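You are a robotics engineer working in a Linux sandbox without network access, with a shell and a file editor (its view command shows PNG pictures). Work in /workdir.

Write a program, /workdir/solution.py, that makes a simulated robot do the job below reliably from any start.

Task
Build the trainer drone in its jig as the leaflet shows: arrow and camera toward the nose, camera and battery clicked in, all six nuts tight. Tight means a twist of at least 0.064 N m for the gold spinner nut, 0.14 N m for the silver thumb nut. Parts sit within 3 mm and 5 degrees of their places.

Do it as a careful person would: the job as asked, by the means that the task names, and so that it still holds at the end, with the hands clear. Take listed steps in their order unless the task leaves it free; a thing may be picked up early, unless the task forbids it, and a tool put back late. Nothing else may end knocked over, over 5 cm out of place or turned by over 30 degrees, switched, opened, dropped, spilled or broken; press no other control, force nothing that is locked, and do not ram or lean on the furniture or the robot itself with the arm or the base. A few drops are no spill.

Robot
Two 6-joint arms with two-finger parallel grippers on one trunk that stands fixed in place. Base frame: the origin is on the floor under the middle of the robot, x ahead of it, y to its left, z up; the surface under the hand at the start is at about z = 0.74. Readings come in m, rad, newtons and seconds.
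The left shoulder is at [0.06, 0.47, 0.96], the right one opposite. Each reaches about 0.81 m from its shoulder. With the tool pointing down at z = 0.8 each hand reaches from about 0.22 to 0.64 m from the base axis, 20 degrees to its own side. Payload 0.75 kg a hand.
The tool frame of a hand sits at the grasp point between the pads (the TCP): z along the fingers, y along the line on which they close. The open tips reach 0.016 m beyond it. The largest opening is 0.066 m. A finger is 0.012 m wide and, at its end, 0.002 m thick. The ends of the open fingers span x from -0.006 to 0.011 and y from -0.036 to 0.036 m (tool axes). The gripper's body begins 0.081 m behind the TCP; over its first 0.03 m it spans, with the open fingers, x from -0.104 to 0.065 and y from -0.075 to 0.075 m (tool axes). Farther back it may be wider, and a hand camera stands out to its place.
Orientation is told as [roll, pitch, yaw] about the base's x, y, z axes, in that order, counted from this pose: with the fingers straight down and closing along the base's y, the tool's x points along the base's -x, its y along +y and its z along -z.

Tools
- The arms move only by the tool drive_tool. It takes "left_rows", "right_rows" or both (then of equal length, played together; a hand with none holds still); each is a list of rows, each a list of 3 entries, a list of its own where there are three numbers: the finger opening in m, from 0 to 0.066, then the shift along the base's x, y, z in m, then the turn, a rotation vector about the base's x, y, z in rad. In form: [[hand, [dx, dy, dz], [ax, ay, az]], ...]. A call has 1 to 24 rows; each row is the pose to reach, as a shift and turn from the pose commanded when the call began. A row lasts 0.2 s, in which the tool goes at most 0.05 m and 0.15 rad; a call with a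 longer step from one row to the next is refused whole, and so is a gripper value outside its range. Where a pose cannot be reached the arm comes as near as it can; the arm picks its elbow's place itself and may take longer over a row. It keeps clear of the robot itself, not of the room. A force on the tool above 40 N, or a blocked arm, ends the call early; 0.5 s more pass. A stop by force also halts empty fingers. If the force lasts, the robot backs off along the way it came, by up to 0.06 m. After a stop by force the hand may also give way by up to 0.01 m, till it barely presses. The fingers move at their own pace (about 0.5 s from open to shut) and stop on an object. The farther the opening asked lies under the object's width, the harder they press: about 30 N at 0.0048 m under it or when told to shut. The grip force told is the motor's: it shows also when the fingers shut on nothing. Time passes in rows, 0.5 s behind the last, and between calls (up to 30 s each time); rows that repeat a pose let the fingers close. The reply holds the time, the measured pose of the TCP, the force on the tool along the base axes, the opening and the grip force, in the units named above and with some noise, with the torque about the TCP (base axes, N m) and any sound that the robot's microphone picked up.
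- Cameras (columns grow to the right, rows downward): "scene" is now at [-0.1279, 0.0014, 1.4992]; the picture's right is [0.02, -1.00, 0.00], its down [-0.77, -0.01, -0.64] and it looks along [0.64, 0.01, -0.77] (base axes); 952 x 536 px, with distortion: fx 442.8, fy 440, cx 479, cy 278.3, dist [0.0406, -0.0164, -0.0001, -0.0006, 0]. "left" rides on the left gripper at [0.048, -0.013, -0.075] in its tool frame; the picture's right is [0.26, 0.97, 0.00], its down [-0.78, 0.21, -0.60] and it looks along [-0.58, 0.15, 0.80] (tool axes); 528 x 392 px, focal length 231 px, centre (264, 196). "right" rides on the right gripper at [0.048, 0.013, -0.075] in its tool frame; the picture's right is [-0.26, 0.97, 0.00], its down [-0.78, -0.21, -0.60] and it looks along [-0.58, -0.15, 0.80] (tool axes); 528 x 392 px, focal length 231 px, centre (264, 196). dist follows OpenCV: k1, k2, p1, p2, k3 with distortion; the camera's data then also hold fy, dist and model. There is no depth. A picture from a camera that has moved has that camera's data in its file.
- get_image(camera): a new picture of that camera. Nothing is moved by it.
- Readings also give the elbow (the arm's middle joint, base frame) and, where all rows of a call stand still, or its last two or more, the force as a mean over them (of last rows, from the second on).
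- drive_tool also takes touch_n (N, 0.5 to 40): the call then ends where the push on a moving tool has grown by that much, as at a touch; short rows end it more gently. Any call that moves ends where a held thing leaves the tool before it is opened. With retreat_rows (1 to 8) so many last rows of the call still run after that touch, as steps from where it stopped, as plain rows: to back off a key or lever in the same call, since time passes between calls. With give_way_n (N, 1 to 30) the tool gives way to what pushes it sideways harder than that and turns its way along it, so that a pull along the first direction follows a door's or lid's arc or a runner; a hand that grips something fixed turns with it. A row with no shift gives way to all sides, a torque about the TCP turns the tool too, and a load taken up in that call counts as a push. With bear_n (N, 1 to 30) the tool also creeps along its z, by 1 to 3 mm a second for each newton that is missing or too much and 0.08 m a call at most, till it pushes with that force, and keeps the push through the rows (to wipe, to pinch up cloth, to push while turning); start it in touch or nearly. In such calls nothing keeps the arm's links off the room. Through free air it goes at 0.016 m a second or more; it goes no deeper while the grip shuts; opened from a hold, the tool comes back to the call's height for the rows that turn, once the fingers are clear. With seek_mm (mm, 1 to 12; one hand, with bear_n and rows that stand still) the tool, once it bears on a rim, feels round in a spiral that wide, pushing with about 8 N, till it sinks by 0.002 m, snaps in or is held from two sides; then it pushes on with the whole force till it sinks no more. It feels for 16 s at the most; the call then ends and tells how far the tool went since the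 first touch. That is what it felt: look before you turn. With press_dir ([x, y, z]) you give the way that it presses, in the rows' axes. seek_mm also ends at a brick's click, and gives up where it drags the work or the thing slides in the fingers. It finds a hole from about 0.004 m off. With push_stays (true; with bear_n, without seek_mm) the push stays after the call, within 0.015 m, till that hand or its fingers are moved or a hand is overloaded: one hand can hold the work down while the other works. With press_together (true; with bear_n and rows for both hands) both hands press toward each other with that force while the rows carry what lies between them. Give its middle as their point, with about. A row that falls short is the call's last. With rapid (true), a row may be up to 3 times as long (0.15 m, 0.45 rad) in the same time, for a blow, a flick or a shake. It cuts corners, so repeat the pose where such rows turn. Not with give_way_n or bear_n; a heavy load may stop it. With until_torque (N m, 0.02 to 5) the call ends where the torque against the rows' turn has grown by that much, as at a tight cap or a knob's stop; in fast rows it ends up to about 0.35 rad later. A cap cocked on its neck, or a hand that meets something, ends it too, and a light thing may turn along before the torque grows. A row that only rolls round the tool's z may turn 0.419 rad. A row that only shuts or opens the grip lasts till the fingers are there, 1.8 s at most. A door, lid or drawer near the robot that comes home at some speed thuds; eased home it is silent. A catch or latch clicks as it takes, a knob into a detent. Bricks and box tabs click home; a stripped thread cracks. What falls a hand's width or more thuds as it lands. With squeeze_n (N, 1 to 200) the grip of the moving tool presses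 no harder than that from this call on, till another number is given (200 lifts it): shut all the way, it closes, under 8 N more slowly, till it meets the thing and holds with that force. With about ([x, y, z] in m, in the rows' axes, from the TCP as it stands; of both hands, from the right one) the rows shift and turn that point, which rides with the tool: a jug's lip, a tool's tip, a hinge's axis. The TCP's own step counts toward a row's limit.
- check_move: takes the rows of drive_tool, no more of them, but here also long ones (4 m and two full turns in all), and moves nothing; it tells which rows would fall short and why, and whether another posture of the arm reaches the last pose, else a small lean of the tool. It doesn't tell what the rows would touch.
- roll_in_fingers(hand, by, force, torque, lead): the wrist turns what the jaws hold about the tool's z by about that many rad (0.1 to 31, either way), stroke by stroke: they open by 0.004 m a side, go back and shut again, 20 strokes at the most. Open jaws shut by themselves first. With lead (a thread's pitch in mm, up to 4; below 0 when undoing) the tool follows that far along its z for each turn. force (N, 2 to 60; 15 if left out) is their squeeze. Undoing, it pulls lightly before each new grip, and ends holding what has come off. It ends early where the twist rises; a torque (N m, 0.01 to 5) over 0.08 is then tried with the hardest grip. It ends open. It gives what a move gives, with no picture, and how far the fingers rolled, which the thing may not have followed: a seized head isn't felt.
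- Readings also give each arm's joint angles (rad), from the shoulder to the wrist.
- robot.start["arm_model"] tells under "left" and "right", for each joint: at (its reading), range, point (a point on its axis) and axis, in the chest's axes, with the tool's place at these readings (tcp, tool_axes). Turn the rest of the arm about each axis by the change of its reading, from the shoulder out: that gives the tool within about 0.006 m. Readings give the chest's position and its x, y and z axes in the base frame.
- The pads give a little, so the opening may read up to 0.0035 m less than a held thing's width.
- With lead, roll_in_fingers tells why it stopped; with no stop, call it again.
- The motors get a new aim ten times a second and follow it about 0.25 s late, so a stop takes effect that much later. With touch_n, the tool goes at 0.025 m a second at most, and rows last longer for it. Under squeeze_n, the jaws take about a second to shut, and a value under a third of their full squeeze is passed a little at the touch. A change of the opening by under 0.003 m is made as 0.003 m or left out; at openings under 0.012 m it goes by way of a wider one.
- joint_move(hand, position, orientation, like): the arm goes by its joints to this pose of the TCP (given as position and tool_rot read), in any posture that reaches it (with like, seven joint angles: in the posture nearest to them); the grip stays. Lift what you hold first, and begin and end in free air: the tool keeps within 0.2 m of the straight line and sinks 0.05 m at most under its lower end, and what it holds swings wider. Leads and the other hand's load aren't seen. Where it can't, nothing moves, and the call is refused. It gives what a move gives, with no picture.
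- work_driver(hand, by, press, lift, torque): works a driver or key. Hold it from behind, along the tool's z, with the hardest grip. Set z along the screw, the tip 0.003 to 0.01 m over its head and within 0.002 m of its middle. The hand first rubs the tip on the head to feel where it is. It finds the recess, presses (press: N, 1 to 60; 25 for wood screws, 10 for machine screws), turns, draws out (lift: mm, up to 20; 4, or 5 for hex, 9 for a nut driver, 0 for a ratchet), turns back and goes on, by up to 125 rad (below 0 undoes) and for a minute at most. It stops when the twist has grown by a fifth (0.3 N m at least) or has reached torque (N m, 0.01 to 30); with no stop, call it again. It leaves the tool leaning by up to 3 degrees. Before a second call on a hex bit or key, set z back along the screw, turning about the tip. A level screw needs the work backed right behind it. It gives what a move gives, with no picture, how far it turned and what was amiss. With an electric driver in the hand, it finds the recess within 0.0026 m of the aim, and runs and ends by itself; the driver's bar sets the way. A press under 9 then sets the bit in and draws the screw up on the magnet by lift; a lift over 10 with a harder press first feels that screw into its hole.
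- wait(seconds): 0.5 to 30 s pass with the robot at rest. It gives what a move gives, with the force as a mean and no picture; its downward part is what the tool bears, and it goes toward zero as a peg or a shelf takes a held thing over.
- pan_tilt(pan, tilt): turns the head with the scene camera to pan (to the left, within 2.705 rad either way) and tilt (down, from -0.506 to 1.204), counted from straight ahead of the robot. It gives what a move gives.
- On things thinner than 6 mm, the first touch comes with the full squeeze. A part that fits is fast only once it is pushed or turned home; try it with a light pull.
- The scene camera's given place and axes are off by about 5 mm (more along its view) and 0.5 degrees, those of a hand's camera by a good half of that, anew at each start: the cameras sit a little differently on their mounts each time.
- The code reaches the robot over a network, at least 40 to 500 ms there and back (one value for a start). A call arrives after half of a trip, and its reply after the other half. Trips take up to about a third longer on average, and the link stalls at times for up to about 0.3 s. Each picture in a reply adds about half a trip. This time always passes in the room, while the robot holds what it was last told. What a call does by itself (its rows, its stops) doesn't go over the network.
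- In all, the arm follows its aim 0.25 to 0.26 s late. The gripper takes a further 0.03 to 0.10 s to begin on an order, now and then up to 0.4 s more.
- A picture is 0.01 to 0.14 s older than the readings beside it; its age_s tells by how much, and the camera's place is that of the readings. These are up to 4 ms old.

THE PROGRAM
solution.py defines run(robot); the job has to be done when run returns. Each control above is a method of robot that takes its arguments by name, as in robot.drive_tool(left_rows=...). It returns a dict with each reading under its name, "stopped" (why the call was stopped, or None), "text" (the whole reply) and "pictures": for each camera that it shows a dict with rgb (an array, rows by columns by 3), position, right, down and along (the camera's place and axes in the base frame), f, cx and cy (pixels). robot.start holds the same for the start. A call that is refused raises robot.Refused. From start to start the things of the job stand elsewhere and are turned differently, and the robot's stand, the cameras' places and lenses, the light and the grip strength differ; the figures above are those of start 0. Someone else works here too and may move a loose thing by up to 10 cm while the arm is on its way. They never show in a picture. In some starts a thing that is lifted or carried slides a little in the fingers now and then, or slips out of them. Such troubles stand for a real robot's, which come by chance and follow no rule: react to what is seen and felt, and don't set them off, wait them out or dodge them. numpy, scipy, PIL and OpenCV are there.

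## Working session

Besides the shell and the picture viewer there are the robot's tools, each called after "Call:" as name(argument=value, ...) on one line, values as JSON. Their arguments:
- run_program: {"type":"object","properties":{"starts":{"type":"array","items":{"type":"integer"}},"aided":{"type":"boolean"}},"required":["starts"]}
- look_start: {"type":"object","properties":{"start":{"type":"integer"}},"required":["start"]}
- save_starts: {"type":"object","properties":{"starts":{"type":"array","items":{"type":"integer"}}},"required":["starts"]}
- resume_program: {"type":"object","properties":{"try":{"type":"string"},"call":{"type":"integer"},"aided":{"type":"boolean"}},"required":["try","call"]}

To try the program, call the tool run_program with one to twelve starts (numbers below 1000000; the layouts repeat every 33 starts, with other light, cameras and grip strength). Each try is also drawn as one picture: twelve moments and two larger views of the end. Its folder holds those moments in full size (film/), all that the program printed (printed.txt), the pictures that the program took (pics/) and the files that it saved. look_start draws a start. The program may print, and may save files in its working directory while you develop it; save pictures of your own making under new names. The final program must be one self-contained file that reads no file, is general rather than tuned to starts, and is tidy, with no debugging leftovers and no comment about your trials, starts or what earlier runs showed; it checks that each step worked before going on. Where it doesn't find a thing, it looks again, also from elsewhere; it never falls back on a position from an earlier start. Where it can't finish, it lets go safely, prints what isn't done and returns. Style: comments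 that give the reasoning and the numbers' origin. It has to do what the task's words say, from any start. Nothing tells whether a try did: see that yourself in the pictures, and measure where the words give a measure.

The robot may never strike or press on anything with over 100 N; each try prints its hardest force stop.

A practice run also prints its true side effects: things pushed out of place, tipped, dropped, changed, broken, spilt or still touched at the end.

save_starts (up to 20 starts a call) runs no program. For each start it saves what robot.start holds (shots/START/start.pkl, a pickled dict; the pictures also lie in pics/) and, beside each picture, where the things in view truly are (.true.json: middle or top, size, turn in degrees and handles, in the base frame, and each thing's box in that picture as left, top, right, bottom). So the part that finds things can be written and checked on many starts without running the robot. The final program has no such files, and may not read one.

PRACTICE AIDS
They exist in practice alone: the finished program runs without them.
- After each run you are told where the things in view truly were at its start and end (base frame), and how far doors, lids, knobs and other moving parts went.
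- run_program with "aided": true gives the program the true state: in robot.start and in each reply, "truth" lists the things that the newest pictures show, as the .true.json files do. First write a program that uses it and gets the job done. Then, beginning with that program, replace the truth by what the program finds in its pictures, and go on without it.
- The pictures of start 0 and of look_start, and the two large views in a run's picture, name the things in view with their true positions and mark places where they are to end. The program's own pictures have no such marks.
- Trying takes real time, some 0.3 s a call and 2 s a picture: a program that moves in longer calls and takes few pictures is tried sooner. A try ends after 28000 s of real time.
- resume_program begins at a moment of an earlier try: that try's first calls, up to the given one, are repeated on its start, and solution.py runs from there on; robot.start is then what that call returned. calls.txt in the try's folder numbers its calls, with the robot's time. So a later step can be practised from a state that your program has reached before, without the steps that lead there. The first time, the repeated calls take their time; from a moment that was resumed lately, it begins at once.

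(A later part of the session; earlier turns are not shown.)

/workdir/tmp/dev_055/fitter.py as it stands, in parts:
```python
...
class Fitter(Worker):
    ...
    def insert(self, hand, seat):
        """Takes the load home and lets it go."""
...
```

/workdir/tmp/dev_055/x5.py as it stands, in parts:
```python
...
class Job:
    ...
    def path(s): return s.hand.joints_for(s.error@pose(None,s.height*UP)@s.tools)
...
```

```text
truly, at the start (base frame, m): bottom plate middle [0.529, -0.284, 0.774], turned 53.0 degrees; red motor arm middle [0.35, -0.336, 0.76], turned 18.0 degrees; red motor arm middle [0.347, -0.425, 0.76], turned 2.0 degrees; grey motor arm middle [0.399, -0.603, 0.76], turned -32.0 degrees; grey motor arm middle [0.368, -0.503, 0.76], turned -179.0 degrees; clamp plate middle [0.714, -0.393, 0.755], turned 45.0 degrees; autopilot board middle [0.613, -0.008, 0.748], turned -19.0 degrees; battery plate middle [0.555, -0.508, 0.755], turned -76.0 degrees; white propeller middle [0.454, 0.227, 0.764], turned 0.0 degrees; blue propeller middle [0.586, 0.229, 0.764], turned 0.0 degrees; white propeller middle [0.454, 0.091, 0.764], turned 0.0 degrees; blue propeller middle [0.586, 0.093, 0.764], turned 0.0 degrees; yellow camera middle [0.532, -0.009, 0.751], turned 51.0 degrees; silver thumb nut middle [0.292, -0.016, 0.746], turned 27.0 degrees; silver thumb nut middle [0.331, -0.1, 0.746], turned -122.0 degrees; trainer battery middle [0.325, -0.229, 0.756], turned -25.0 degrees
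truly, at the end (base frame, m): bottom plate middle [0.493, -0.15, 0.791], turned -90.0 degrees; red motor arm middle [0.453, -0.097, 0.787], turned 135.0 degrees; red motor arm middle [0.452, -0.202, 0.787], turned -135.0 degrees; grey motor arm middle [0.558, -0.202, 0.787], turned -45.0 degrees; grey motor arm middle [0.558, -0.097, 0.787], turned 45.0 degrees; clamp plate middle [0.505, -0.15, 0.787], turned 90.0 degrees; autopilot board middle [0.505, -0.15, 0.783], turned -90.0 degrees; battery plate middle [0.505, -0.15, 0.808], turned -90.0 degrees; white propeller middle [0.42, -0.077, 0.796], turned -77.0 degrees; blue propeller middle [0.409, -0.225, 0.796], turned 122.0 degrees; white propeller middle [0.607, -0.234, 0.796], turned 19.0 degrees; blue propeller middle [0.607, -0.061, 0.796], turned 3.0 degrees; yellow camera middle [0.427, -0.15, 0.781], turned -90.0 degrees; silver thumb nut middle [0.453, -0.15, 0.812], turned 11.0 degrees; trainer battery middle [0.505, -0.15, 0.822], turned 90.0 degrees; gold spinner nut middle [0.418, -0.062, 0.809], turned 31.0 degrees
  185 s  Part 1: bottom plate
  260 s  Part 2: grey motor arm
  332 s  Mishap: the right hand was stopped: stopped in row 7 (right hand): the held thing left the tool; the commanded pose is now the measured one.
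  413 s  Mishap: the grey motor arm has tipped in the fingers.
  516 s  Part 3: grey motor arm
  574 s  Part 4: red motor arm
  629 s  Part 5: red motor arm
  689 s  Part 6: clamp plate
  751 s  Part 7: camera
  927 s  Part 8: autopilot board
  988 s  Part 9: battery plate
 1050 s  Part 10: thumb nut
 1334 s  Part 11: thumb nut
 2451 s  Part 12: battery
 2508 s  Part 13: blue propeller
 2648 s  Part 14: white propeller
 2750 s  Mishap: the white propeller has moved.
 2793 s  Mishap: the white propeller is not where it should be.
 2894 s  Part 15: white propeller
 2979 s  Part 16: blue propeller
 3124 s  Part 17: spinner nut
 3890 s  Part 18: spinner nut
 4574 s  Part 19: spinner nut
 5172 s  Part 20: spinner nut
 5734 s  The drone is built.

start 173: the program ran to its end; ended at 6009 s after 2125 calls; force stops 0; side effects: none; picture: runs/055_start173/film.png
truly, at the start (base frame, m): bottom plate middle [0.637, -0.175, 0.774], turned 97.0 degrees; red motor arm middle [0.38, -0.138, 0.76], turned -38.0 degrees; red motor arm middle [0.4, -0.239, 0.76], turned -1.0 degrees; grey motor arm middle [0.41, -0.494, 0.76], turned 10.0 degrees; grey motor arm middle [0.381, -0.319, 0.76], turned -21.0 degrees; clamp plate middle [0.545, -0.31, 0.765], turned -94.0 degrees; autopilot board middle [0.667, -0.093, 0.748], turned 84.0 degrees; battery plate middle [0.56, -0.387, 0.755], turned -95.0 degrees; white propeller middle [0.454, 0.377, 0.764], turned 0.0 degrees; blue propeller middle [0.586, 0.379, 0.764], turned 0.0 degrees; white propeller middle [0.444, 0.256, 0.75], turned 8.0 degrees; blue propeller middle [0.586, 0.243, 0.764], turned 0.0 degrees; yellow camera middle [0.335, 0.107, 0.751], turned -11.0 degrees; silver thumb nut middle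 [0.487, 0.473, 0.746], turned 20.0 degrees; silver thumb nut middle [0.36, 0.256, 0.746], turned -155.0 degrees; trainer battery middle [0.325, -0.008, 0.756], turned -33.0 degrees
truly, at the end (base frame, m): bottom plate middle [0.493, 0.001, 0.791], turned -90.0 degrees; red motor arm middle [0.452, 0.054, 0.787], turned 134.0 degrees; red motor arm middle [0.451, -0.052, 0.787], turned -137.0 degrees; grey motor arm middle [0.556, -0.053, 0.787], turned -47.0 degrees; grey motor arm middle [0.558, 0.052, 0.787], turned 44.0 degrees; clamp plate middle [0.504, 0.0, 0.787], turned -90.0 degrees; autopilot board middle [0.504, 0.0, 0.783], turned -91.0 degrees; battery plate middle [0.504, 0.0, 0.808], turned -90.0 degrees; white propeller middle [0.429, 0.081, 0.796], turned -33.0 degrees; blue propeller middle [0.429, -0.087, 0.796], turned -10.0 degrees; white propeller middle [0.583, -0.103, 0.796], turned -112.0 degrees; blue propeller middle [0.59, 0.1, 0.796], turned 102.0 degrees; yellow camera middle [0.426, 0.001, 0.781], turned -90.0 degrees; silver thumb nut middle [0.453, 0.001, 0.812], turned 130.0 degrees; silver thumb nut middle [0.557, 0.001, 0.812], turned 14.0 degrees; trainer battery middle [0.504, 0.0, 0.822], turned 90.0 degrees
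  309 s  Part 1: bottom plate
  418 s  Part 2: grey motor arm
  545 s  Part 3: grey motor arm
  649 s  Mishap: the grey motor arm has tipped in the fingers.
  747 s  Part 4: red motor arm
  805 s  Part 5: red motor arm
  862 s  Part 6: clamp plate
  922 s  Part 7: camera
 1021 s  Part 8: autopilot board
 1091 s  Part 9: battery plate
 1202 s  Part 10: thumb nut
 1574 s  Part 11: thumb nut
 2842 s  Part 12: battery
 2896 s  Part 13: blue propeller
 2973 s  Part 14: white propeller
 3107 s  Part 15: white propeller
 3217 s  Part 16: blue propeller
 3305 s  Part 17: spinner nut
 4102 s  Part 18: spinner nut
 4832 s  Part 19: spinner nut
 5264 s  Part 20: spinner nut
 5996 s  The drone is built.

start 174: the program ran to its end; ended at 5868 s after 2072 calls; force stops 0; side effects: none; picture: runs/055_start174/film.png
truly, at the start (base frame, m): bottom plate middle [0.562, -0.163, 0.773], turned -89.0 degrees; red motor arm middle [0.312, 0.162, 0.76], turned 84.0 degrees; red motor arm middle [0.31, -0.235, 0.76], turned 21.0 degrees; grey motor arm middle [0.348, -0.336, 0.76], turned 6.0 degrees; grey motor arm middle [0.412, -0.501, 0.76], turned -130.0 degrees; clamp plate middle [0.504, -0.282, 0.765], turned 134.0 degrees; autopilot board middle [0.312, 0.004, 0.748], turned 68.0 degrees; battery plate middle [0.529, -0.381, 0.755], turned -88.0 degrees; white propeller middle [0.403, 0.377, 0.764], turned 0.0 degrees; blue propeller middle [0.535, 0.379, 0.764], turned 0.0 degrees; white propeller middle [0.404, 0.241, 0.764], turned 0.0 degrees; blue propeller middle [0.536, 0.243, 0.764], turned 0.0 degrees; yellow camera middle [0.538, 0.131, 0.751], turned -40.0 degrees; silver thumb nut middle [0.421, 0.5, 0.746], turned 15.0 degrees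; silver thumb nut middle [0.435, -0.165, 0.746], turned -56.0 degrees; trainer battery middle [0.286, -0.142, 0.756], turned -26.0 degrees
truly, at the end (base frame, m): bottom plate middle [0.443, 0.0, 0.791], turned -90.0 degrees; red motor arm middle [0.402, 0.052, 0.787], turned 136.0 degrees; red motor arm middle [0.402, -0.052, 0.787], turned -136.0 degrees; grey motor arm middle [0.508, 0.054, 0.787], turned 45.0 degrees; grey motor arm middle [0.509, -0.052, 0.787], turned -44.0 degrees; clamp plate middle [0.455, 0.0, 0.787], turned -90.0 degrees; autopilot board middle [0.455, 0.0, 0.783], turned -90.0 degrees; battery plate middle [0.455, 0.0, 0.808], turned 90.0 degrees; white propeller middle [0.369, 0.072, 0.796], turned -78.0 degrees; blue propeller middle [0.352, -0.085, 0.796], turned 173.0 degrees; white propeller middle [0.553, -0.098, 0.796], turned -50.0 degrees; blue propeller middle [0.528, 0.091, 0.796], turned 165.0 degrees; yellow camera middle [0.377, 0.0, 0.781], turned -90.0 degrees; silver thumb nut middle [0.403, 0.0, 0.812], turned -22.0 degrees; silver thumb nut middle [0.507, 0.001, 0.812], turned 116.0 degrees; trainer battery middle [0.455, 0.0, 0.822], turned 90.0 degrees
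  194 s  Part 1: bottom plate
  281 s  Part 2: grey motor arm
  393 s  Part 3: grey motor arm
  559 s  Mishap: the grey motor arm does not go in.
  666 s  Part 4: red motor arm
  723 s  Part 5: red motor arm
  801 s  Part 6: clamp plate
  866 s  Part 7: camera
  892 s  Mishap: the camera is not where it should be.
 1070 s  Part 8: autopilot board
 1134 s  Mishap: the autopilot board does not sit right.
 1176 s  Part 9: battery plate
 1242 s  Part 10: thumb nut
 1525 s  Part 11: thumb nut
 1572 s  Mishap: the thumb nut has turned in the fingers.
 2548 s  Part 12: battery
 2619 s  Part 13: blue propeller
 2684 s  Mishap: the spinner nut is not where it should be.
 2876 s  Mishap: the blue propeller has tipped in the fingers.
 2990 s  Part 14: white propeller
 3143 s  Part 15: white propeller
 3266 s  Part 16: blue propeller
 3361 s  Part 17: spinner nut
 4013 s  Part 18: spinner nut
 4641 s  Part 19: spinner nut
 5031 s  Part 20: spinner nut
 5858 s  The drone is built.

start 175: the program ran to its end; ended at 8324 s after 3095 calls; force stops 2, the hardest at 40 N; side effects: none; picture: runs/055_start175/film.png
truly, at the start (base frame, m): bottom plate middle [0.592, -0.166, 0.775], turned -107.0 degrees; red motor arm middle [0.36, -0.199, 0.76], turned 4.0 degrees; red motor arm middle [0.386, -0.267, 0.76], turned -14.0 degrees; grey motor arm middle [0.403, -0.373, 0.76], turned -7.0 degrees; grey motor arm middle [0.475, -0.52, 0.76], turned 163.0 degrees; clamp plate middle [0.573, -0.299, 0.765], turned 71.0 degrees; autopilot board middle [0.336, 0.299, 0.748], turned 136.0 degrees; battery plate middle [0.566, -0.435, 0.754], turned -83.0 degrees; white propeller middle [0.454, 0.377, 0.764], turned 0.0 degrees; blue propeller middle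 [0.586, 0.379, 0.764], turned 0.0 degrees; white propeller middle [0.474, 0.245, 0.75], turned 8.0 degrees; blue propeller middle [0.6, 0.247, 0.75], turned 11.0 degrees; yellow camera middle [0.3, 0.156, 0.751], turned 97.0 degrees; silver thumb nut middle [0.514, 0.145, 0.746], turned 120.0 degrees; silver thumb nut middle [0.689, 0.203, 0.746], turned -160.0 degrees; trainer battery middle [0.361, -0.079, 0.756], turned -171.0 degrees
truly, at the end (base frame, m): bottom plate middle [0.493, 0.0, 0.791], turned -90.0 degrees; red motor arm middle [0.452, 0.052, 0.787], turned 136.0 degrees; red motor arm middle [0.453, -0.053, 0.787], turned -135.0 degrees; grey motor arm middle [0.56, 0.051, 0.787], turned 42.0 degrees; grey motor arm middle [0.555, -0.055, 0.787], turned -49.0 degrees; clamp plate middle [0.505, 0.0, 0.787], turned 90.0 degrees; autopilot board middle [0.505, 0.0, 0.783], turned -90.0 degrees; battery plate middle [0.505, 0.0, 0.808], turned -91.0 degrees; white propeller middle [0.419, 0.071, 0.796], turned -77.0 degrees; blue propeller middle [0.421, -0.073, 0.796], turned 74.0 degrees; white propeller middle [0.598, -0.103, 0.796], turned -39.0 degrees; blue propeller middle [0.608, 0.075, 0.796], turned -43.0 degrees; yellow camera middle [0.427, 0.001, 0.781], turned -90.0 degrees; silver thumb nut middle [0.557, 0.0, 0.812], turned 123.0 degrees; silver thumb nut middle [0.453, 0.0, 0.812], turned 32.0 degrees; trainer battery middle [0.505, 0.0, 0.822], turned -91.0 degrees
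  314 s  Part 1: bottom plate
  374 s  Part 2: grey motor arm
  504 s  Part 3: grey motor arm
  578 s  Part 4: red motor arm
  638 s  Part 5: red motor arm
  704 s  Part 6: clamp plate
  772 s  Part 7: camera
  891 s  Part 8: autopilot board
  957 s  Part 9: battery plate
 1046 s  Part 10: thumb nut
 1393 s  Mishap: the right hand was stopped: stopped in row 5 (right hand): the force on the tool passed its limit at 40 N (the readings are from after the stop); the commanded pose is now the measured one.
 1434 s  Part 11: thumb nut
 2675 s  Part 12: battery
 2744 s  Part 13: blue propeller
 2816 s  Part 14: white propeller
 2972 s  Part 15: white propeller
 3050 s  Part 16: blue propeller
 3132 s  Mishap: the blue propeller has tipped in the fingers.
 3212 s  Mishap: the blue propeller is not where it should be.
 3333 s  Part 17: spinner nut
 3637 s  Mishap: the spinner nut has risen.
 4033 s  Part 18: spinner nut
 5001 s  Mishap: the spinner nut is not down on its seat.
 5317 s  Mishap: the spinner nut does not run down.
 5402 s  Mishap: the right hand was stopped: stopped in row 11 (right hand): the held thing left the tool; the commanded pose is now the measured one.
 5855 s  Mishap: the spinner nut is nowhere to be seen.
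 6103 s  Mishap: the spinner nut is not where it should be.
 6582 s  Mishap: the spinner nut is nowhere to be seen.
 6662 s  Mishap: the left hand was stopped: stopped in row 18 (left hand): the force on the tool passed its limit at 40 N (the readings are from after the stop); the commanded pose is now the measured one.
 6983 s  Mishap: the spinner nut gives way.
 7837 s  Part 19: spinner nut
 8002 s  Mishap: no hand gets at the spinner nut.
 8063 s  Mishap: no hand gets at the spinner nut.
 8125 s  Mishap: no hand gets at the spinner nut.
 8187 s  Mishap: no hand gets at the spinner nut.
 8247 s  Mishap: no hand gets at the spinner nut.
 8308 s  Mishap: no hand gets at the spinner nut.
 8308 s  Stopped because no hand gets at the spinner nut. Not done: 2 spinner nut not fitted

start 176: the program ran to its end; ended at 6496 s after 2111 calls; force stops 2, the hardest at 40 N; side effects: none; picture: runs/055_start176/film.png
truly, at the start (base frame, m): bottom plate middle [0.608, -0.233, 0.776], turned -4.0 degrees; red motor arm middle [0.416, -0.181, 0.76], turned 173.0 degrees; red motor arm middle [0.408, -0.329, 0.76], turned 3.0 degrees; grey motor arm middle [0.451, -0.4, 0.76], turned -19.0 degrees; grey motor arm middle [0.484, -0.56, 0.76], turned -30.0 degrees; clamp plate middle [0.781, -0.345, 0.755], turned 74.0 degrees; autopilot board middle [0.504, 0.13, 0.748], turned 179.0 degrees; battery plate middle [0.6, -0.439, 0.755], turned -106.0 degrees; white propeller middle [0.504, 0.327, 0.764], turned 0.0 degrees; blue propeller middle [0.636, 0.329, 0.764], turned 0.0 degrees; white propeller middle [0.499, 0.174, 0.749], turned 3.0 degrees; blue propeller middle [0.636, 0.193, 0.764], turned 0.0 degrees; yellow camera middle [0.41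, -0.245, 0.751], turned 13.0 degrees; silver thumb nut middle [0.42, 0.24, 0.746], turned 87.0 degrees; silver thumb nut middle [0.421, 0.335, 0.746], turned -28.0 degrees; trainer battery middle [0.363, -0.071, 0.756], turned 19.0 degrees
truly, at the end (base frame, m): bottom plate middle [0.543, -0.05, 0.791], turned -90.0 degrees; red motor arm middle [0.503, 0.003, 0.787], turned 134.0 degrees; red motor arm middle [0.502, -0.103, 0.787], turned -135.0 degrees; grey motor arm middle [0.607, 0.002, 0.787], turned 45.0 degrees; grey motor arm middle [0.607, -0.103, 0.787], turned -46.0 degrees; clamp plate middle [0.554, -0.051, 0.787], turned 90.0 degrees; autopilot board middle [0.554, -0.05, 0.783], turned -90.0 degrees; battery plate middle [0.555, -0.05, 0.808], turned -90.0 degrees; white propeller middle [0.457, 0.048, 0.796], turned 142.0 degrees; blue propeller middle [0.481, -0.142, 0.796], turned -20.0 degrees; white propeller middle [0.649, -0.126, 0.796], turned 62.0 degrees; blue propeller middle [0.654, 0.029, 0.796], turned -38.0 degrees; yellow camera middle [0.476, -0.05, 0.781], turned -90.0 degrees; silver thumb nut middle [0.607, -0.05, 0.812], turned 35.0 degrees; silver thumb nut middle [0.503, -0.05, 0.812], turned 51.0 degrees; trainer battery middle [0.555, -0.05, 0.822], turned -90.0 degrees
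  220 s  Part 1: bottom plate
  321 s  Part 2: grey motor arm
  421 s  Mishap: the grey motor arm cannot be brought there as it is held.
  596 s  Part 3: grey motor arm
  680 s  Part 4: red motor arm
  742 s  Part 5: red motor arm
  807 s  Part 6: clamp plate
  887 s  Part 7: camera
 1010 s  Part 8: autopilot board
 1182 s  Part 9: battery plate
 1250 s  Part 10: thumb nut
 1275 s  Mishap: the thumb nut is not where it should be.
 1737 s  Part 11: thumb nut
 2336 s  Mishap: the right hand was stopped: stopped in row 8 (right hand): the held thing left the tool; the commanded pose is now the measured one.
 2829 s  Part 12: battery
 2904 s  Part 13: blue propeller
 2996 s  Mishap: the left hand was stopped: stopped in row 8 (left hand): the force on the tool passed its limit at 40 N (the readings are from after the stop); the commanded pose is now the measured one.
 3023 s  Part 14: white propeller
 3192 s  Part 15: white propeller
 3280 s  Part 16: blue propeller
 3429 s  Mishap: the blue propeller has tipped in the fingers.
 3557 s  Part 17: spinner nut
 4073 s  Mishap: the left hand was stopped: stopped in row 11 (left hand): the force on the tool passed its limit at 40 N (the readings are from after the stop); the commanded pose is now the measured one.
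 4303 s  Part 18: spinner nut
 4992 s  Part 19: spinner nut
 5726 s  Part 20: spinner nut
 6485 s  The drone is built.

start 177: the program ran to its end; ended at 6187 s after 2217 calls; force stops 0; side effects: none; picture: runs/055_start177/film.png
truly, at the start (base frame, m): bottom plate middle [0.409, -0.305, 0.767], turned 87.0 degrees; red motor arm middle [0.543, -0.583, 0.76], turned 25.0 degrees; red motor arm middle [0.387, -0.376, 0.76], turned -1.0 degrees; grey motor arm middle [0.346, -0.432, 0.76], turned 0.0 degrees; grey motor arm middle [0.388, -0.529, 0.76], turned -13.0 degrees; clamp plate middle [0.634, -0.179, 0.762], turned 24.0 degrees; autopilot board middle [0.469, 0.056, 0.748], turned 45.0 degrees; battery plate middle [0.667, -0.415, 0.745], turned -86.0 degrees; white propeller middle [0.454, 0.277, 0.764], turned 0.0 degrees; blue propeller middle [0.586, 0.279, 0.764], turned 0.0 degrees; white propeller middle [0.472, 0.143, 0.75], turned -1.0 degrees; blue propeller middle [0.586, 0.143, 0.764], turned 0.0 degrees; yellow camera middle [0.372, -0.029, 0.751], turned -71.0 degrees; silver thumb nut middle [0.527, 0.03, 0.746], turned -83.0 degrees; silver thumb nut middle [0.564, 0.367, 0.746], turned 63.0 degrees; trainer battery middle [0.334, -0.164, 0.756], turned -91.0 degrees
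truly, at the end (base frame, m): bottom plate middle [0.493, -0.1, 0.791], turned -90.0 degrees; red motor arm middle [0.452, -0.152, 0.787], turned -136.0 degrees; red motor arm middle [0.453, -0.047, 0.787], turned 134.0 degrees; grey motor arm middle [0.559, -0.047, 0.787], turned 44.0 degrees; grey motor arm middle [0.558, -0.153, 0.788], turned -45.0 degrees; clamp plate middle [0.505, -0.1, 0.787], turned 90.0 degrees; autopilot board middle [0.505, -0.1, 0.783], turned -90.0 degrees; battery plate middle [0.505, -0.1, 0.808], turned -90.0 degrees; white propeller middle [0.429, -0.023, 0.796], turned -45.0 degrees; blue propeller middle [0.422, -0.172, 0.796], turned 66.0 degrees; white propeller middle [0.601, -0.175, 0.796], turned 62.0 degrees; blue propeller middle [0.589, 0.001, 0.796], turned 106.0 degrees; yellow camera middle [0.427, -0.1, 0.781], turned -90.0 degrees; silver thumb nut middle [0.453, -0.1, 0.812], turned 170.0 degrees; trainer battery middle [0.505, -0.1, 0.822], turned 90.0 degrees; gold spinner nut middle [0.419, -0.012, 0.809], turned -160.0 degrees
  186 s  Part 1: bottom plate
  264 s  Part 2: grey motor arm
  359 s  Mishap: the grey motor arm does not sit right.
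  422 s  Part 3: grey motor arm
  478 s  Part 4: red motor arm
  533 s  Part 5: red motor arm
  554 s  Mishap: the red motor arm has moved.
  588 s  Mishap: the red motor arm is not where it should be.
  677 s  Part 6: clamp plate
  732 s  Part 7: camera
  831 s  Part 8: autopilot board
  949 s  Part 9: battery plate
  999 s  Part 10: thumb nut
 1240 s  Part 11: thumb nut
 2413 s  Part 12: battery
 2469 s  Part 13: blue propeller
 2538 s  Mishap: the left hand was stopped: stopped in row 9 (left hand): the held thing left the tool; the commanded pose is now the measured one.
 2658 s  Part 14: white propeller
 2806 s  Part 15: white propeller
 2921 s  Part 16: blue propeller
 3032 s  Mishap: the fingers missed the blue propeller.
 3105 s  Mishap: the blue propeller has tipped in the fingers.
 3211 s  Part 17: spinner nut
 3391 s  Mishap: the spinner nut has risen.
 3947 s  Part 18: spinner nut
 4789 s  Part 19: spinner nut
 5409 s  Part 20: spinner nut
 6176 s  The drone is built.

start 178: the program ran to its end; ended at 5953 s after 2110 calls; force stops 0; side effects: none; picture: runs/055_start178/film.png
truly, at the start (base frame, m): bottom plate middle [0.669, -0.125, 0.767], turned -165.0 degrees; red motor arm middle [0.347, -0.238, 0.76], turned -5.0 degrees; red motor arm middle [0.423, -0.356, 0.76], turned -25.0 degrees; grey motor arm middle [0.297, -0.409, 0.76], turned 96.0 degrees; grey motor arm middle [0.399, -0.492, 0.76], turned 128.0 degrees; clamp plate middle [0.532, -0.538, 0.755], turned 51.0 degrees; autopilot board middle [0.473, 0.098, 0.748], turned 134.0 degrees; battery plate middle [0.551, -0.437, 0.755], turned -90.0 degrees; white propeller middle [0.454, 0.327, 0.764], turned 0.0 degrees; blue propeller middle [0.586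, 0.329, 0.764], turned 0.0 degrees; white propeller middle [0.454, 0.191, 0.764], turned 0.0 degrees; blue propeller middle [0.599, 0.195, 0.75], turned 5.0 degrees; yellow camera middle [0.297, -0.041, 0.751], turned -146.0 degrees; silver thumb nut middle [0.311, 0.361, 0.746], turned 160.0 degrees; silver thumb nut middle [0.323, 0.023, 0.746], turned -6.0 degrees; trainer battery middle [0.36, -0.173, 0.756], turned -104.0 degrees
truly, at the end (base frame, m): bottom plate middle [0.493, -0.05, 0.791], turned -90.0 degrees; red motor arm middle [0.452, 0.002, 0.787], turned 135.0 degrees; red motor arm middle [0.452, -0.102, 0.787], turned -136.0 degrees; grey motor arm middle [0.558, 0.003, 0.787], turned 45.0 degrees; grey motor arm middle [0.559, -0.102, 0.787], turned -44.0 degrees; clamp plate middle [0.505, -0.05, 0.787], turned 90.0 degrees; autopilot board middle [0.505, -0.05, 0.783], turned -90.0 degrees; battery plate middle [0.505, -0.05, 0.808], turned 90.0 degrees; white propeller middle [0.412, 0.051, 0.796], turned 116.0 degrees; blue propeller middle [0.422, -0.123, 0.796], turned 68.0 degrees; white propeller middle [0.598, -0.15, 0.796], turned -71.0 degrees; blue propeller middle [0.606, 0.029, 0.796], turned -36.0 degrees; yellow camera middle [0.427, -0.05, 0.781], turned -90.0 degrees; silver thumb nut middle [0.453, -0.05, 0.812], turned 83.0 degrees; silver thumb nut middle [0.557, -0.05, 0.812], turned 180.0 degrees; trainer battery middle [0.505, -0.05, 0.822], turned -90.0 degrees
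  181 s  Part 1: bottom plate
  281 s  Part 2: grey motor arm
  398 s  Part 3: grey motor arm
  425 s  Mishap: the grey motor arm has moved.
  449 s  Mishap: the grey motor arm is not where it should be.
  548 s  Part 4: red motor arm
  612 s  Part 5: red motor arm
  666 s  Part 6: clamp plate
  726 s  Part 7: camera
  878 s  Part 8: autopilot board
 1004 s  Part 9: battery plate
 1070 s  Part 10: thumb nut
 1409 s  Part 11: thumb nut
 2276 s  Part 12: battery
 2330 s  Part 13: blue propeller
 2415 s  Part 14: white propeller
 2568 s  Part 15: white propeller
 2684 s  Part 16: blue propeller
 2790 s  Mishap: the blue propeller has tipped in the fingers.
 2946 s  Part 17: spinner nut
 3464 s  Mishap: the left hand was stopped: stopped in row 7 (left hand): the held thing left the tool; the commanded pose is now the measured one.
 3563 s  Mishap: the spinner nut gives way.
 3767 s  Mishap: the spinner nut gives way.
 3884 s  Part 18: spinner nut
 4702 s  Part 19: spinner nut
 5163 s  Part 20: spinner nut
 5799 s  Mishap: the fingers do not get round the spinner nut.
 5942 s  The drone is built.

start 179: the program ran to its end; ended at 6878 s after 2275 calls; force stops 1, the hardest at 40 N; side effects: none; picture: runs/055_start179/film.png
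truly, at the start (base frame, m): bottom plate middle [0.683, -0.231, 0.773], turned 57.0 degrees; red motor arm middle [0.387, -0.222, 0.76], turned 39.0 degrees; red motor arm middle [0.39, -0.33, 0.76], turned 1.0 degrees; grey motor arm middle [0.416, -0.418, 0.76], turned 28.0 degrees; grey motor arm middle [0.536, -0.547, 0.76], turned -32.0 degrees; clamp plate middle [0.517, -0.253, 0.755], turned 8.0 degrees; autopilot board middle [0.591, 0.097, 0.748], turned -179.0 degrees; battery plate middle [0.667, -0.362, 0.753], turned -98.0 degrees; white propeller middle [0.504, 0.327, 0.764], turned 0.0 degrees; blue propeller middle [0.636, 0.329, 0.764], turned 0.0 degrees; white propeller middle [0.512, 0.194, 0.759], turned -8.0 degrees; blue propeller middle [0.636, 0.193, 0.764], turned 0.0 degrees; yellow camera middle [0.381, -0.117, 0.751], turned -41.0 degrees; silver thumb nut middle [0.506, 0.38, 0.746], turned 49.0 degrees; silver thumb nut middle [0.378, 0.139, 0.746], turned -173.0 degrees; trainer battery middle [0.386, -0.016, 0.756], turned -8.0 degrees
truly, at the end (base frame, m): bottom plate middle [0.543, -0.05, 0.791], turned -90.0 degrees; red motor arm middle [0.502, 0.002, 0.787], turned 134.0 degrees; red motor arm middle [0.501, -0.102, 0.787], turned -136.0 degrees; grey motor arm middle [0.607, -0.103, 0.787], turned -45.0 degrees; grey motor arm middle [0.608, 0.001, 0.787], turned 44.0 degrees; clamp plate middle [0.554, -0.051, 0.787], turned -90.0 degrees; autopilot board middle [0.554, -0.051, 0.783], turned -90.0 degrees; battery plate middle [0.555, -0.051, 0.808], turned -90.0 degrees; white propeller middle [0.481, 0.043, 0.796], turned 28.0 degrees; blue propeller middle [0.473, -0.124, 0.796], turned 57.0 degrees; white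 propeller middle [0.654, -0.129, 0.796], turned 40.0 degrees; blue propeller middle [0.654, 0.026, 0.796], turned -47.0 degrees; yellow camera middle [0.476, -0.051, 0.781], turned -90.0 degrees; silver thumb nut middle [0.503, -0.05, 0.812], turned -90.0 degrees; silver thumb nut middle [0.607, -0.05, 0.812], turned 110.0 degrees; trainer battery middle [0.555, -0.051, 0.822], turned -90.0 degrees
  222 s  Part 1: bottom plate
  362 s  Part 2: grey motor arm
  538 s  Mishap: the grey motor arm cannot be brought there as it is held.
  770 s  Part 3: grey motor arm
  918 s  Part 4: red motor arm
  986 s  Part 5: red motor arm
 1054 s  Part 6: clamp plate
 1123 s  Part 7: camera
 1291 s  Part 8: autopilot board
 1436 s  Part 9: battery plate
 1504 s  Part 10: thumb nut
 1861 s  Part 11: thumb nut
 2467 s  Mishap: the right hand was stopped: stopped in row 11 (right hand): the held thing left the tool; the commanded pose is now the measured one.
 2618 s  Mishap: the right hand was stopped: stopped in row 8 (right hand): the held thing left the tool; the commanded pose is now the measured one.
 2701 s  Mishap: the right hand was stopped: stopped in row 8 (right hand): the held thing left the tool; the commanded pose is now the measured one.
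 3054 s  Part 12: battery
 3123 s  Part 13: blue propeller
 3210 s  Part 14: white propeller
 3377 s  Part 15: white propeller
 3507 s  Part 16: blue propeller
 3677 s  Part 17: spinner nut
 3867 s  Mishap: the fingers do not get round the spinner nut.
 4353 s  Mishap: the left hand was stopped: stopped in row 15 (left hand): the held thing left the tool; the commanded pose is now the measured one.
 4456 s  Mishap: the spinner nut gives way.
 4562 s  Mishap: the left hand was stopped: stopped in row 13 (left hand): the held thing left the tool; the commanded pose is now the measured one.
 4761 s  Part 18: spinner nut
 5427 s  Part 19: spinner nut
 6068 s  Part 20: spinner nut
 6866 s  The drone is built.

start 180: the program ran to its end; ended at 6481 s after 2424 calls; force stops 0; side effects: none; picture: runs/055_start180/film.png
truly, at the start (base frame, m): bottom plate middle [0.532, -0.13, 0.777], turned 166.0 degrees; red motor arm middle [0.399, -0.113, 0.76], turned -2.0 degrees; red motor arm middle [0.375, -0.192, 0.76], turned 18.0 degrees; grey motor arm middle [0.387, -0.316, 0.76], turned -8.0 degrees; grey motor arm middle [0.377, -0.403, 0.76], turned 16.0 degrees; clamp plate middle [0.56, -0.258, 0.765], turned -90.0 degrees; autopilot board middle [0.313, 0.131, 0.748], turned 107.0 degrees; battery plate middle [0.564, -0.386, 0.753], turned -92.0 degrees; white propeller middle [0.453, 0.427, 0.764], turned 0.0 degrees; blue propeller middle [0.585, 0.429, 0.764], turned 0.0 degrees; white propeller middle [0.454, 0.291, 0.764], turned 0.0 degrees; blue propeller middle [0.586, 0.293, 0.764], turned 0.0 degrees; yellow camera middle [0.588, 0.209, 0.751], turned -94.0 degrees; silver thumb nut middle [0.41, 0.207, 0.746], turned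 66.0 degrees; silver thumb nut middle [0.677, 0.165, 0.746], turned 112.0 degrees; trainer battery middle [0.313, -0.028, 0.756], turned -170.0 degrees
truly, at the end (base frame, m): bottom plate middle [0.493, 0.05, 0.791], turned -90.0 degrees; red motor arm middle [0.452, 0.102, 0.787], turned 136.0 degrees; red motor arm middle [0.452, -0.002, 0.787], turned -136.0 degrees; grey motor arm middle [0.558, 0.104, 0.788], turned 46.0 degrees; grey motor arm middle [0.558, -0.002, 0.788], turned -44.0 degrees; clamp plate middle [0.505, 0.05, 0.787], turned -90.0 degrees; autopilot board middle [0.505, 0.05, 0.783], turned -90.0 degrees; battery plate middle [0.505, 0.05, 0.808], turned -90.0 degrees; white propeller middle [0.41, 0.15, 0.796], turned 118.0 degrees; blue propeller middle [0.428, -0.027, 0.796], turned 34.0 degrees; white propeller middle [0.6, -0.049, 0.796], turned -60.0 degrees; blue propeller middle [0.6, 0.128, 0.796], turned -59.0 degrees; yellow camera middle [0.427, 0.05, 0.781], turned -90.0 degrees; silver thumb nut middle [0.453, 0.05, 0.812], turned -32.0 degrees; silver thumb nut middle [0.557, 0.051, 0.812], turned 148.0 degrees; trainer battery middle [0.505, 0.05, 0.822], turned -90.0 degrees
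  177 s  Part 1: bottom plate
  281 s  Part 2: grey motor arm
  394 s  Mishap: the grey motor arm has tipped in the fingers.
  492 s  Part 3: grey motor arm
  552 s  Part 4: red motor arm
  640 s  Mishap: the left hand was stopped: stopped in row 6 (left hand): the held thing left the tool; the commanded pose is now the measured one.
  766 s  Part 5: red motor arm
  841 s  Part 6: clamp plate
  899 s  Part 7: camera
 1005 s  Part 8: autopilot board
 1069 s  Part 9: battery plate
 1157 s  Mishap: the left hand was stopped: stopped in row 5 (left hand): the held thing left the tool; the commanded pose is now the measured one.
 1260 s  Part 10: thumb nut
 1330 s  Mishap: the left hand was stopped: stopped in row 6 (left hand): the held thing left the tool; the commanded pose is now the measured one.
 1656 s  Part 11: thumb nut
 2542 s  Mishap: the left hand was stopped: stopped in row 10 (left hand): the held thing left the tool; the commanded pose is now the measured one.
 2757 s  Part 12: battery
 2817 s  Part 13: blue propeller
 2889 s  Part 14: white propeller
 3043 s  Part 15: white propeller
 3118 s  Part 16: blue propeller
 3201 s  Part 17: spinner nut
 3691 s  Mishap: the left hand was stopped: stopped in row 14 (left hand): the held thing left the tool; the commanded pose is now the measured one.
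 4047 s  Part 18: spinner nut
 4646 s  Mishap: the spinner nut is not down on its seat.
 4934 s  Part 19: spinner nut
 5061 s  Mishap: the spinner nut is not where it should be.
 5560 s  Part 20: spinner nut
 6470 s  The drone is built.
```

```bash
cd /workdir; ls runs/055_start171; ls runs/055_start171/film; ls runs/055_start171/pics | tail -4; python -c "
from PIL import Image
import glob
for f in ['runs/055_start171/film.png']+sorted(glob.glob('runs/055_start171/film/*.png'))[-3:]: print(f,Image.open(f).size)"; cat runs/055_start171/printed.txt | cut -c1-150 | head -40
```

```text
calls.txt
film
film.png
pics
printed.txt
solution.py
00_0s.png
01_105s.png
02_269s.png
03_658s.png
04_1010s.png
05_1533s.png
06_2453s.png
07_3020s.png
08_3716s.png
09_4572s.png
10_5618s.png
11_6571s.png
997_right.json
997_right.png
999_right.json
999_right.png
runs/055_start171/film.png (1280, 1000)
runs/055_start171/film/09_4572s.png (640, 400)
runs/055_start171/film/10_5618s.png (640, 400)
runs/055_start171/film/11_6571s.png (640, 400)
  173 s  Part 1: bottom plate
  301 s  Part 2: grey motor arm
  424 s  Part 3: grey motor arm
  490 s  Part 4: red motor arm
  595 s  Part 5: red motor arm
  685 s  Part 6: clamp plate
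  748 s  Part 7: camera
  860 s  Part 8: autopilot board
  917 s  Part 9: battery plate
 1041 s  Part 10: thumb nut
 1573 s  Part 11: thumb nut
 1692 s  Mishap: the right hand was stopped: stopped in row 4 (right hand): the force on the tool passed its limit at 40 N (the readings are from afte
 1951 s  Mishap: the right hand was stopped: stopped in row 7 (right hand): the force on the tool passed its limit at 40 N (the readings are from afte
 2266 s  Mishap: the right hand was stopped: stopped in row 12 (right hand): the held thing left the tool; the commanded pose is now the measured one.
 2310 s  Mishap: the right hand was stopped: stopped in row 10 (right hand): the held thing left the tool; the commanded pose is now the measured one.
 2352 s  Mishap: the right hand was stopped: stopped in row 10 (right hand): the held thing left the tool; the commanded pose is now the measured one.
 2400 s  Mishap: the right hand was stopped: stopped in row 9 (right hand): the held thing left the tool; the commanded pose is now the measured one.
 2428 s  Mishap: the right hand was stopped: stopped in row 9 (right hand): the held thing left the tool; the commanded pose is now the measured one.
 2457 s  Mishap: the right hand was stopped: stopped in row 9 (right hand): the held thing left the tool; the commanded pose is now the measured one.
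 2485 s  Mishap: the right hand was stopped: stopped in row 10 (right hand): the held thing left the tool; the commanded pose is now the measured one.
 2514 s  Mishap: the right hand was stopped: stopped in row 12 (right hand): the held thing left the tool; the commanded pose is now the measured one.
 2565 s  Mishap: the right hand was stopped: stopped in row 13 (right hand): the held thing left the tool; the commanded pose is now the measured one.
 2660 s  Part 12: battery
 2736 s  Part 13: blue propeller
 2820 s  Part 14: white propeller
 2973 s  Part 15: white propeller
 3094 s  Mishap: the white propeller has tipped in the fingers.
 3177 s  Mishap: the white propeller is not where it should be.
 3282 s  Mishap: the white propeller has tipped in the fingers.
 3393 s  Mishap: the white propeller has tipped in the fingers.
 3487 s  Mishap: the fingers missed the white propeller.
 3581 s  Part 16: blue propeller
 3636 s  Mishap: the fingers missed the blue propeller.
 3725 s  Mishap: the blue propeller has tipped in the fingers.
 3849 s  Part 17: spinner nut
 4475 s  Part 18: spinner nut
 4968 s  Mishap: the right hand was stopped: stopped in row 3 (right hand): the force on the tool passed its limit at 40 N (the readings are from afte
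 5220 s  Part 19: spinner nut
 5677 s  Part 20: spinner nut
 6558 s  The drone is built.
```

View /workdir/runs/055_start171/film.png

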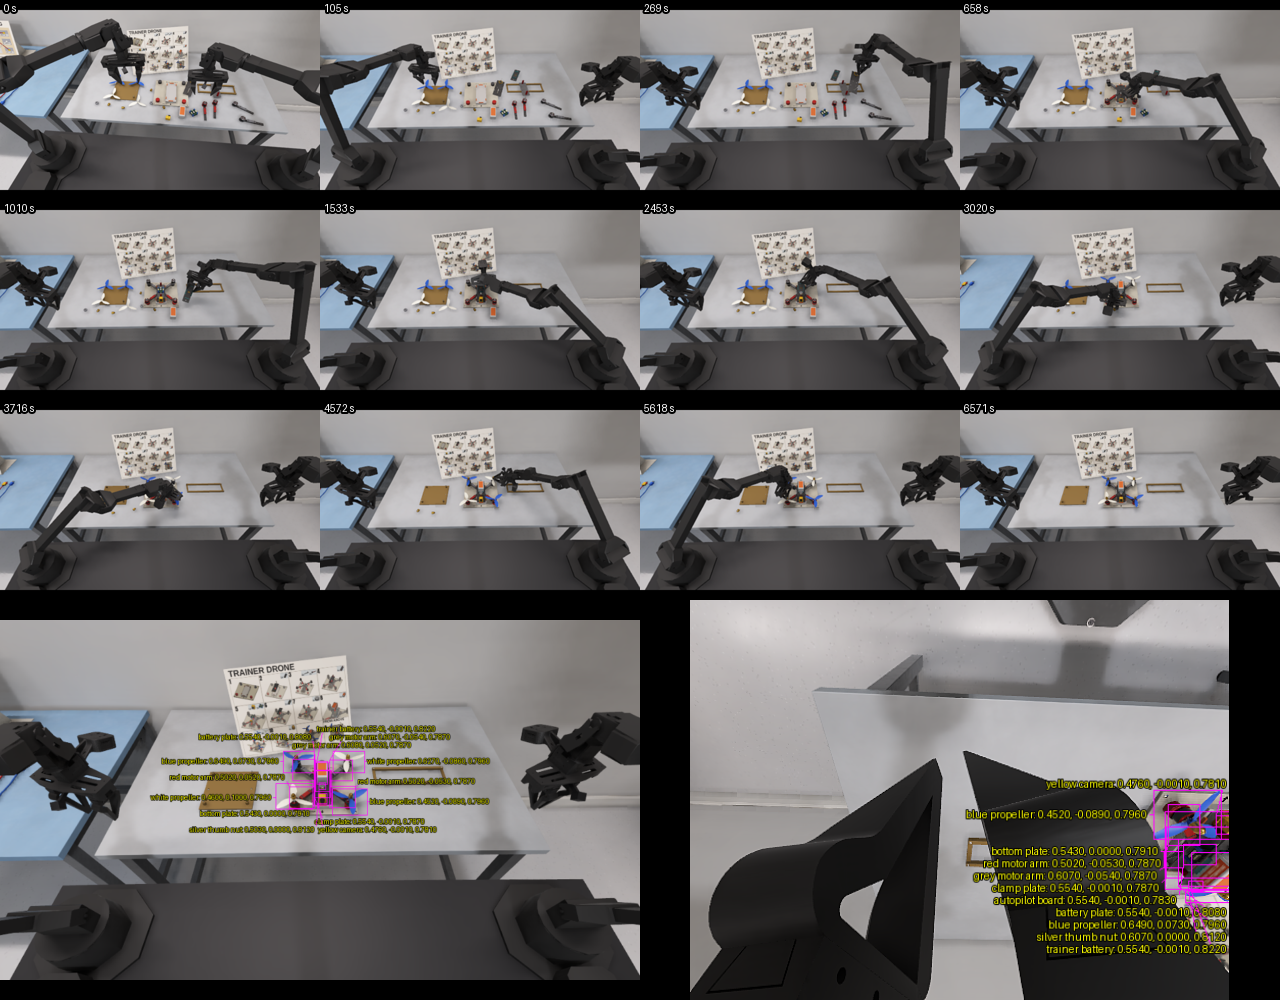

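```bash
cd /workdir; cat > tmp/endpics.py <<'EOF'
import glob,sys,os,cv2,numpy as np
def last(run,n):
    F=sorted(glob.glob(run+'/pics/*.png'),key=lambda f:int(os.path.basename(f).split('_')[0]))
    return F[-n:]
if __name__=='__main__':
    ims=[]
    for run in sorted(glob.glob(f'/workdir/runs/{sys.argv[1]}_*')):
        f=last(run,2)[int(sys.argv[2])];im=cv2.imread(f)[:260]
        cv2.putText(im,run[-3:]+' '+os.path.basename(f),(3,14),0,0.5,(0,0,255),1);ims.append(im)
    while len(ims)%3: ims.append(0*ims[0])
    cv2.imwrite('/workdir/tmp/m.png',np.vstack([np.hstack(ims[i:i+3]) for i in range(0,len(ims),3)]))
EOF
python tmp/endpics.py 055 0; ls runs/055_start171/pics | wc -l; ls runs/055_start171/pics | sort -n | tail -24 | grep png | tr '\n' ' '; cat runs/055_start171/pics/999_right.json | head -c 900
```

```text
1156
2528_right.png 2530_right.png 2537_left.png 2539_left.png 2546_right.png 2548_right.png 2555_left.png 2557_left.png 2564_right.png 2566_right.png 2570_right.png 2572_right.png {"position": [0.4401, -0.0163, 0.9753], "right": [-0.1137, 0.923, 0.3678], "down": [0.5042, -0.2653, 0.8218], "along": [0.856, 0.2789, -0.4352], "f": 231.2, "cx": 264.0, "cy": 196.0, "age_s": 0.13}
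```

View /workdir/tmp/m.png

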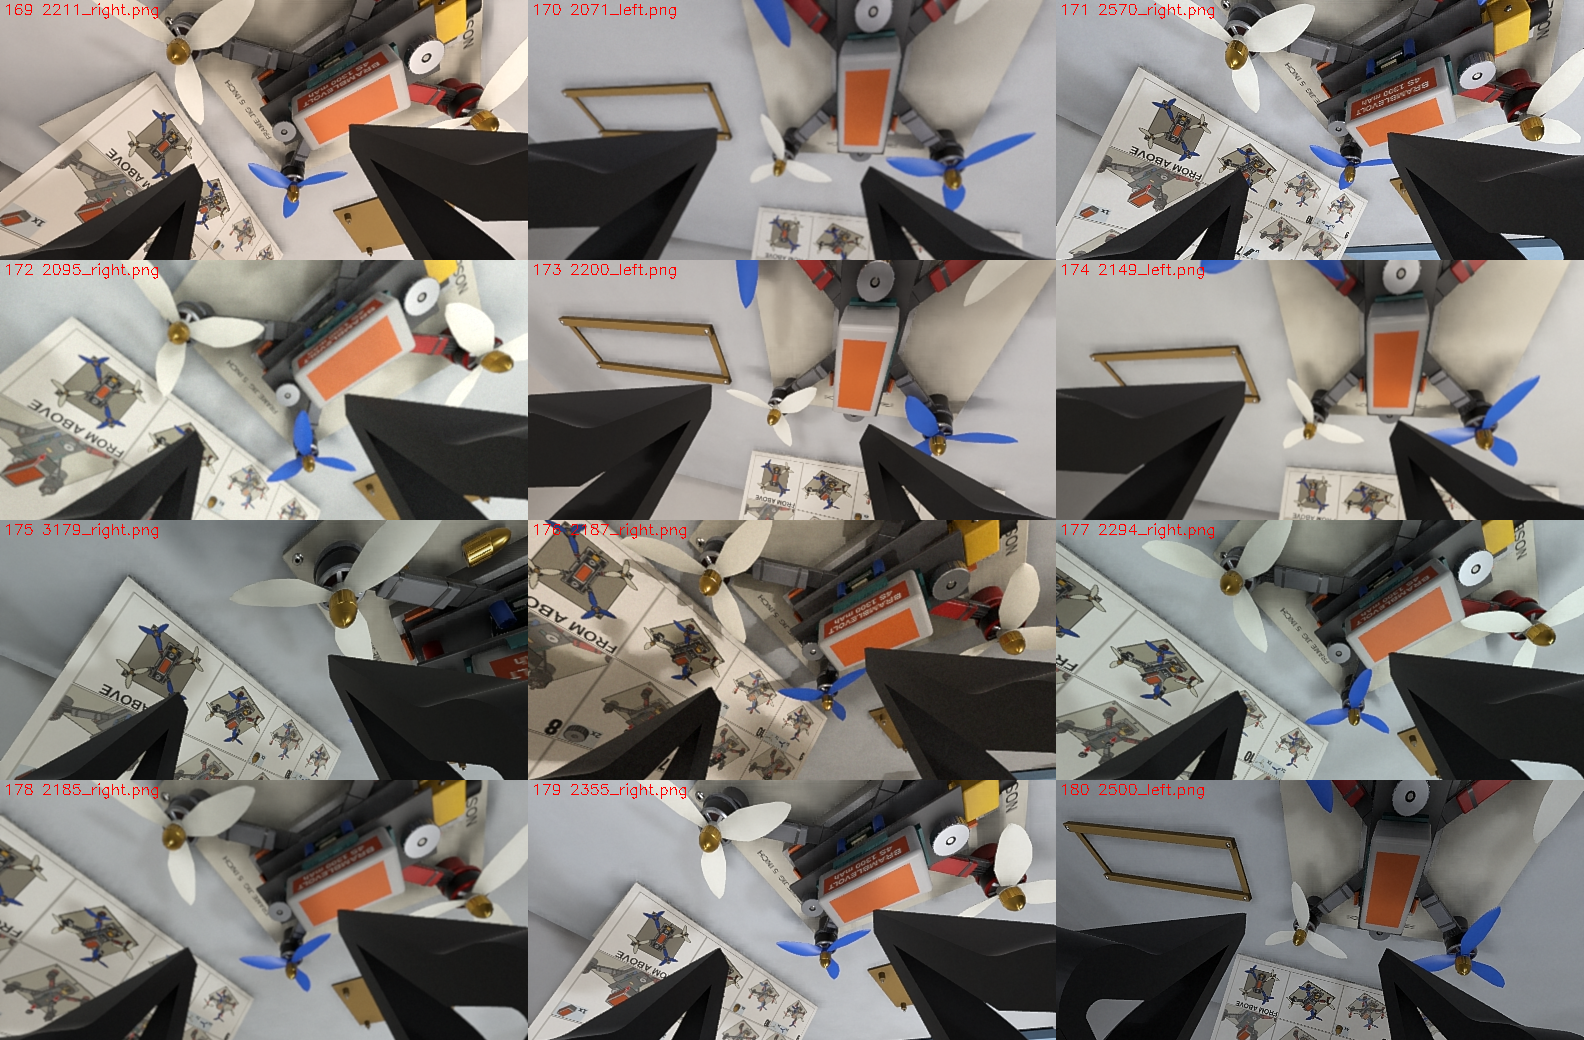

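```bash
cd /workdir; cat > tmp/endnuts.py <<'EOF'
import sys;sys.path.insert(0,'/workdir/tmp')
from endpics import *
import json
rows=[]
for run in sorted(glob.glob(f'/workdir/runs/{sys.argv[1]}_*')):
    if 'is built' not in open(run+'/printed.txt').read(): continue
    row=[]
    for f in last(run,10)[:8]:
        im=cv2.imread(f);h=cv2.cvtColor(im,cv2.COLOR_BGR2HSV)
        m=((h[...,0]>14)&(h[...,0]<30)&(h[...,1]>130)&(h[...,2]>50)).astype(np.float32)
        yy,xx=np.mgrid[:392,:528];w=np.exp(-((yy-80)/70.)**2)*np.maximum(np.exp(-((xx-189)/70.)**2),np.exp(-((xx-339)/70.)**2))
        s=cv2.GaussianBlur(m,(0,0),9)*w;y,x=np.unravel_index(s.argmax(),s.shape)
        c=cv2.getRectSubPix(im,(100,80),(float(x),float(y)));c=cv2.resize(c,(160,128),interpolation=cv2.INTER_CUBIC)
        cv2.putText(c,run[-3:]+' '+os.path.basename(f)[:6],(2,11),0,0.4,(0,0,255),1);row.append(c)
    rows.append(np.hstack(row))
cv2.imwrite('/workdir/tmp/m.png',np.vstack(rows))
EOF
python tmp/endnuts.py 055
```

```text
(no output)
```

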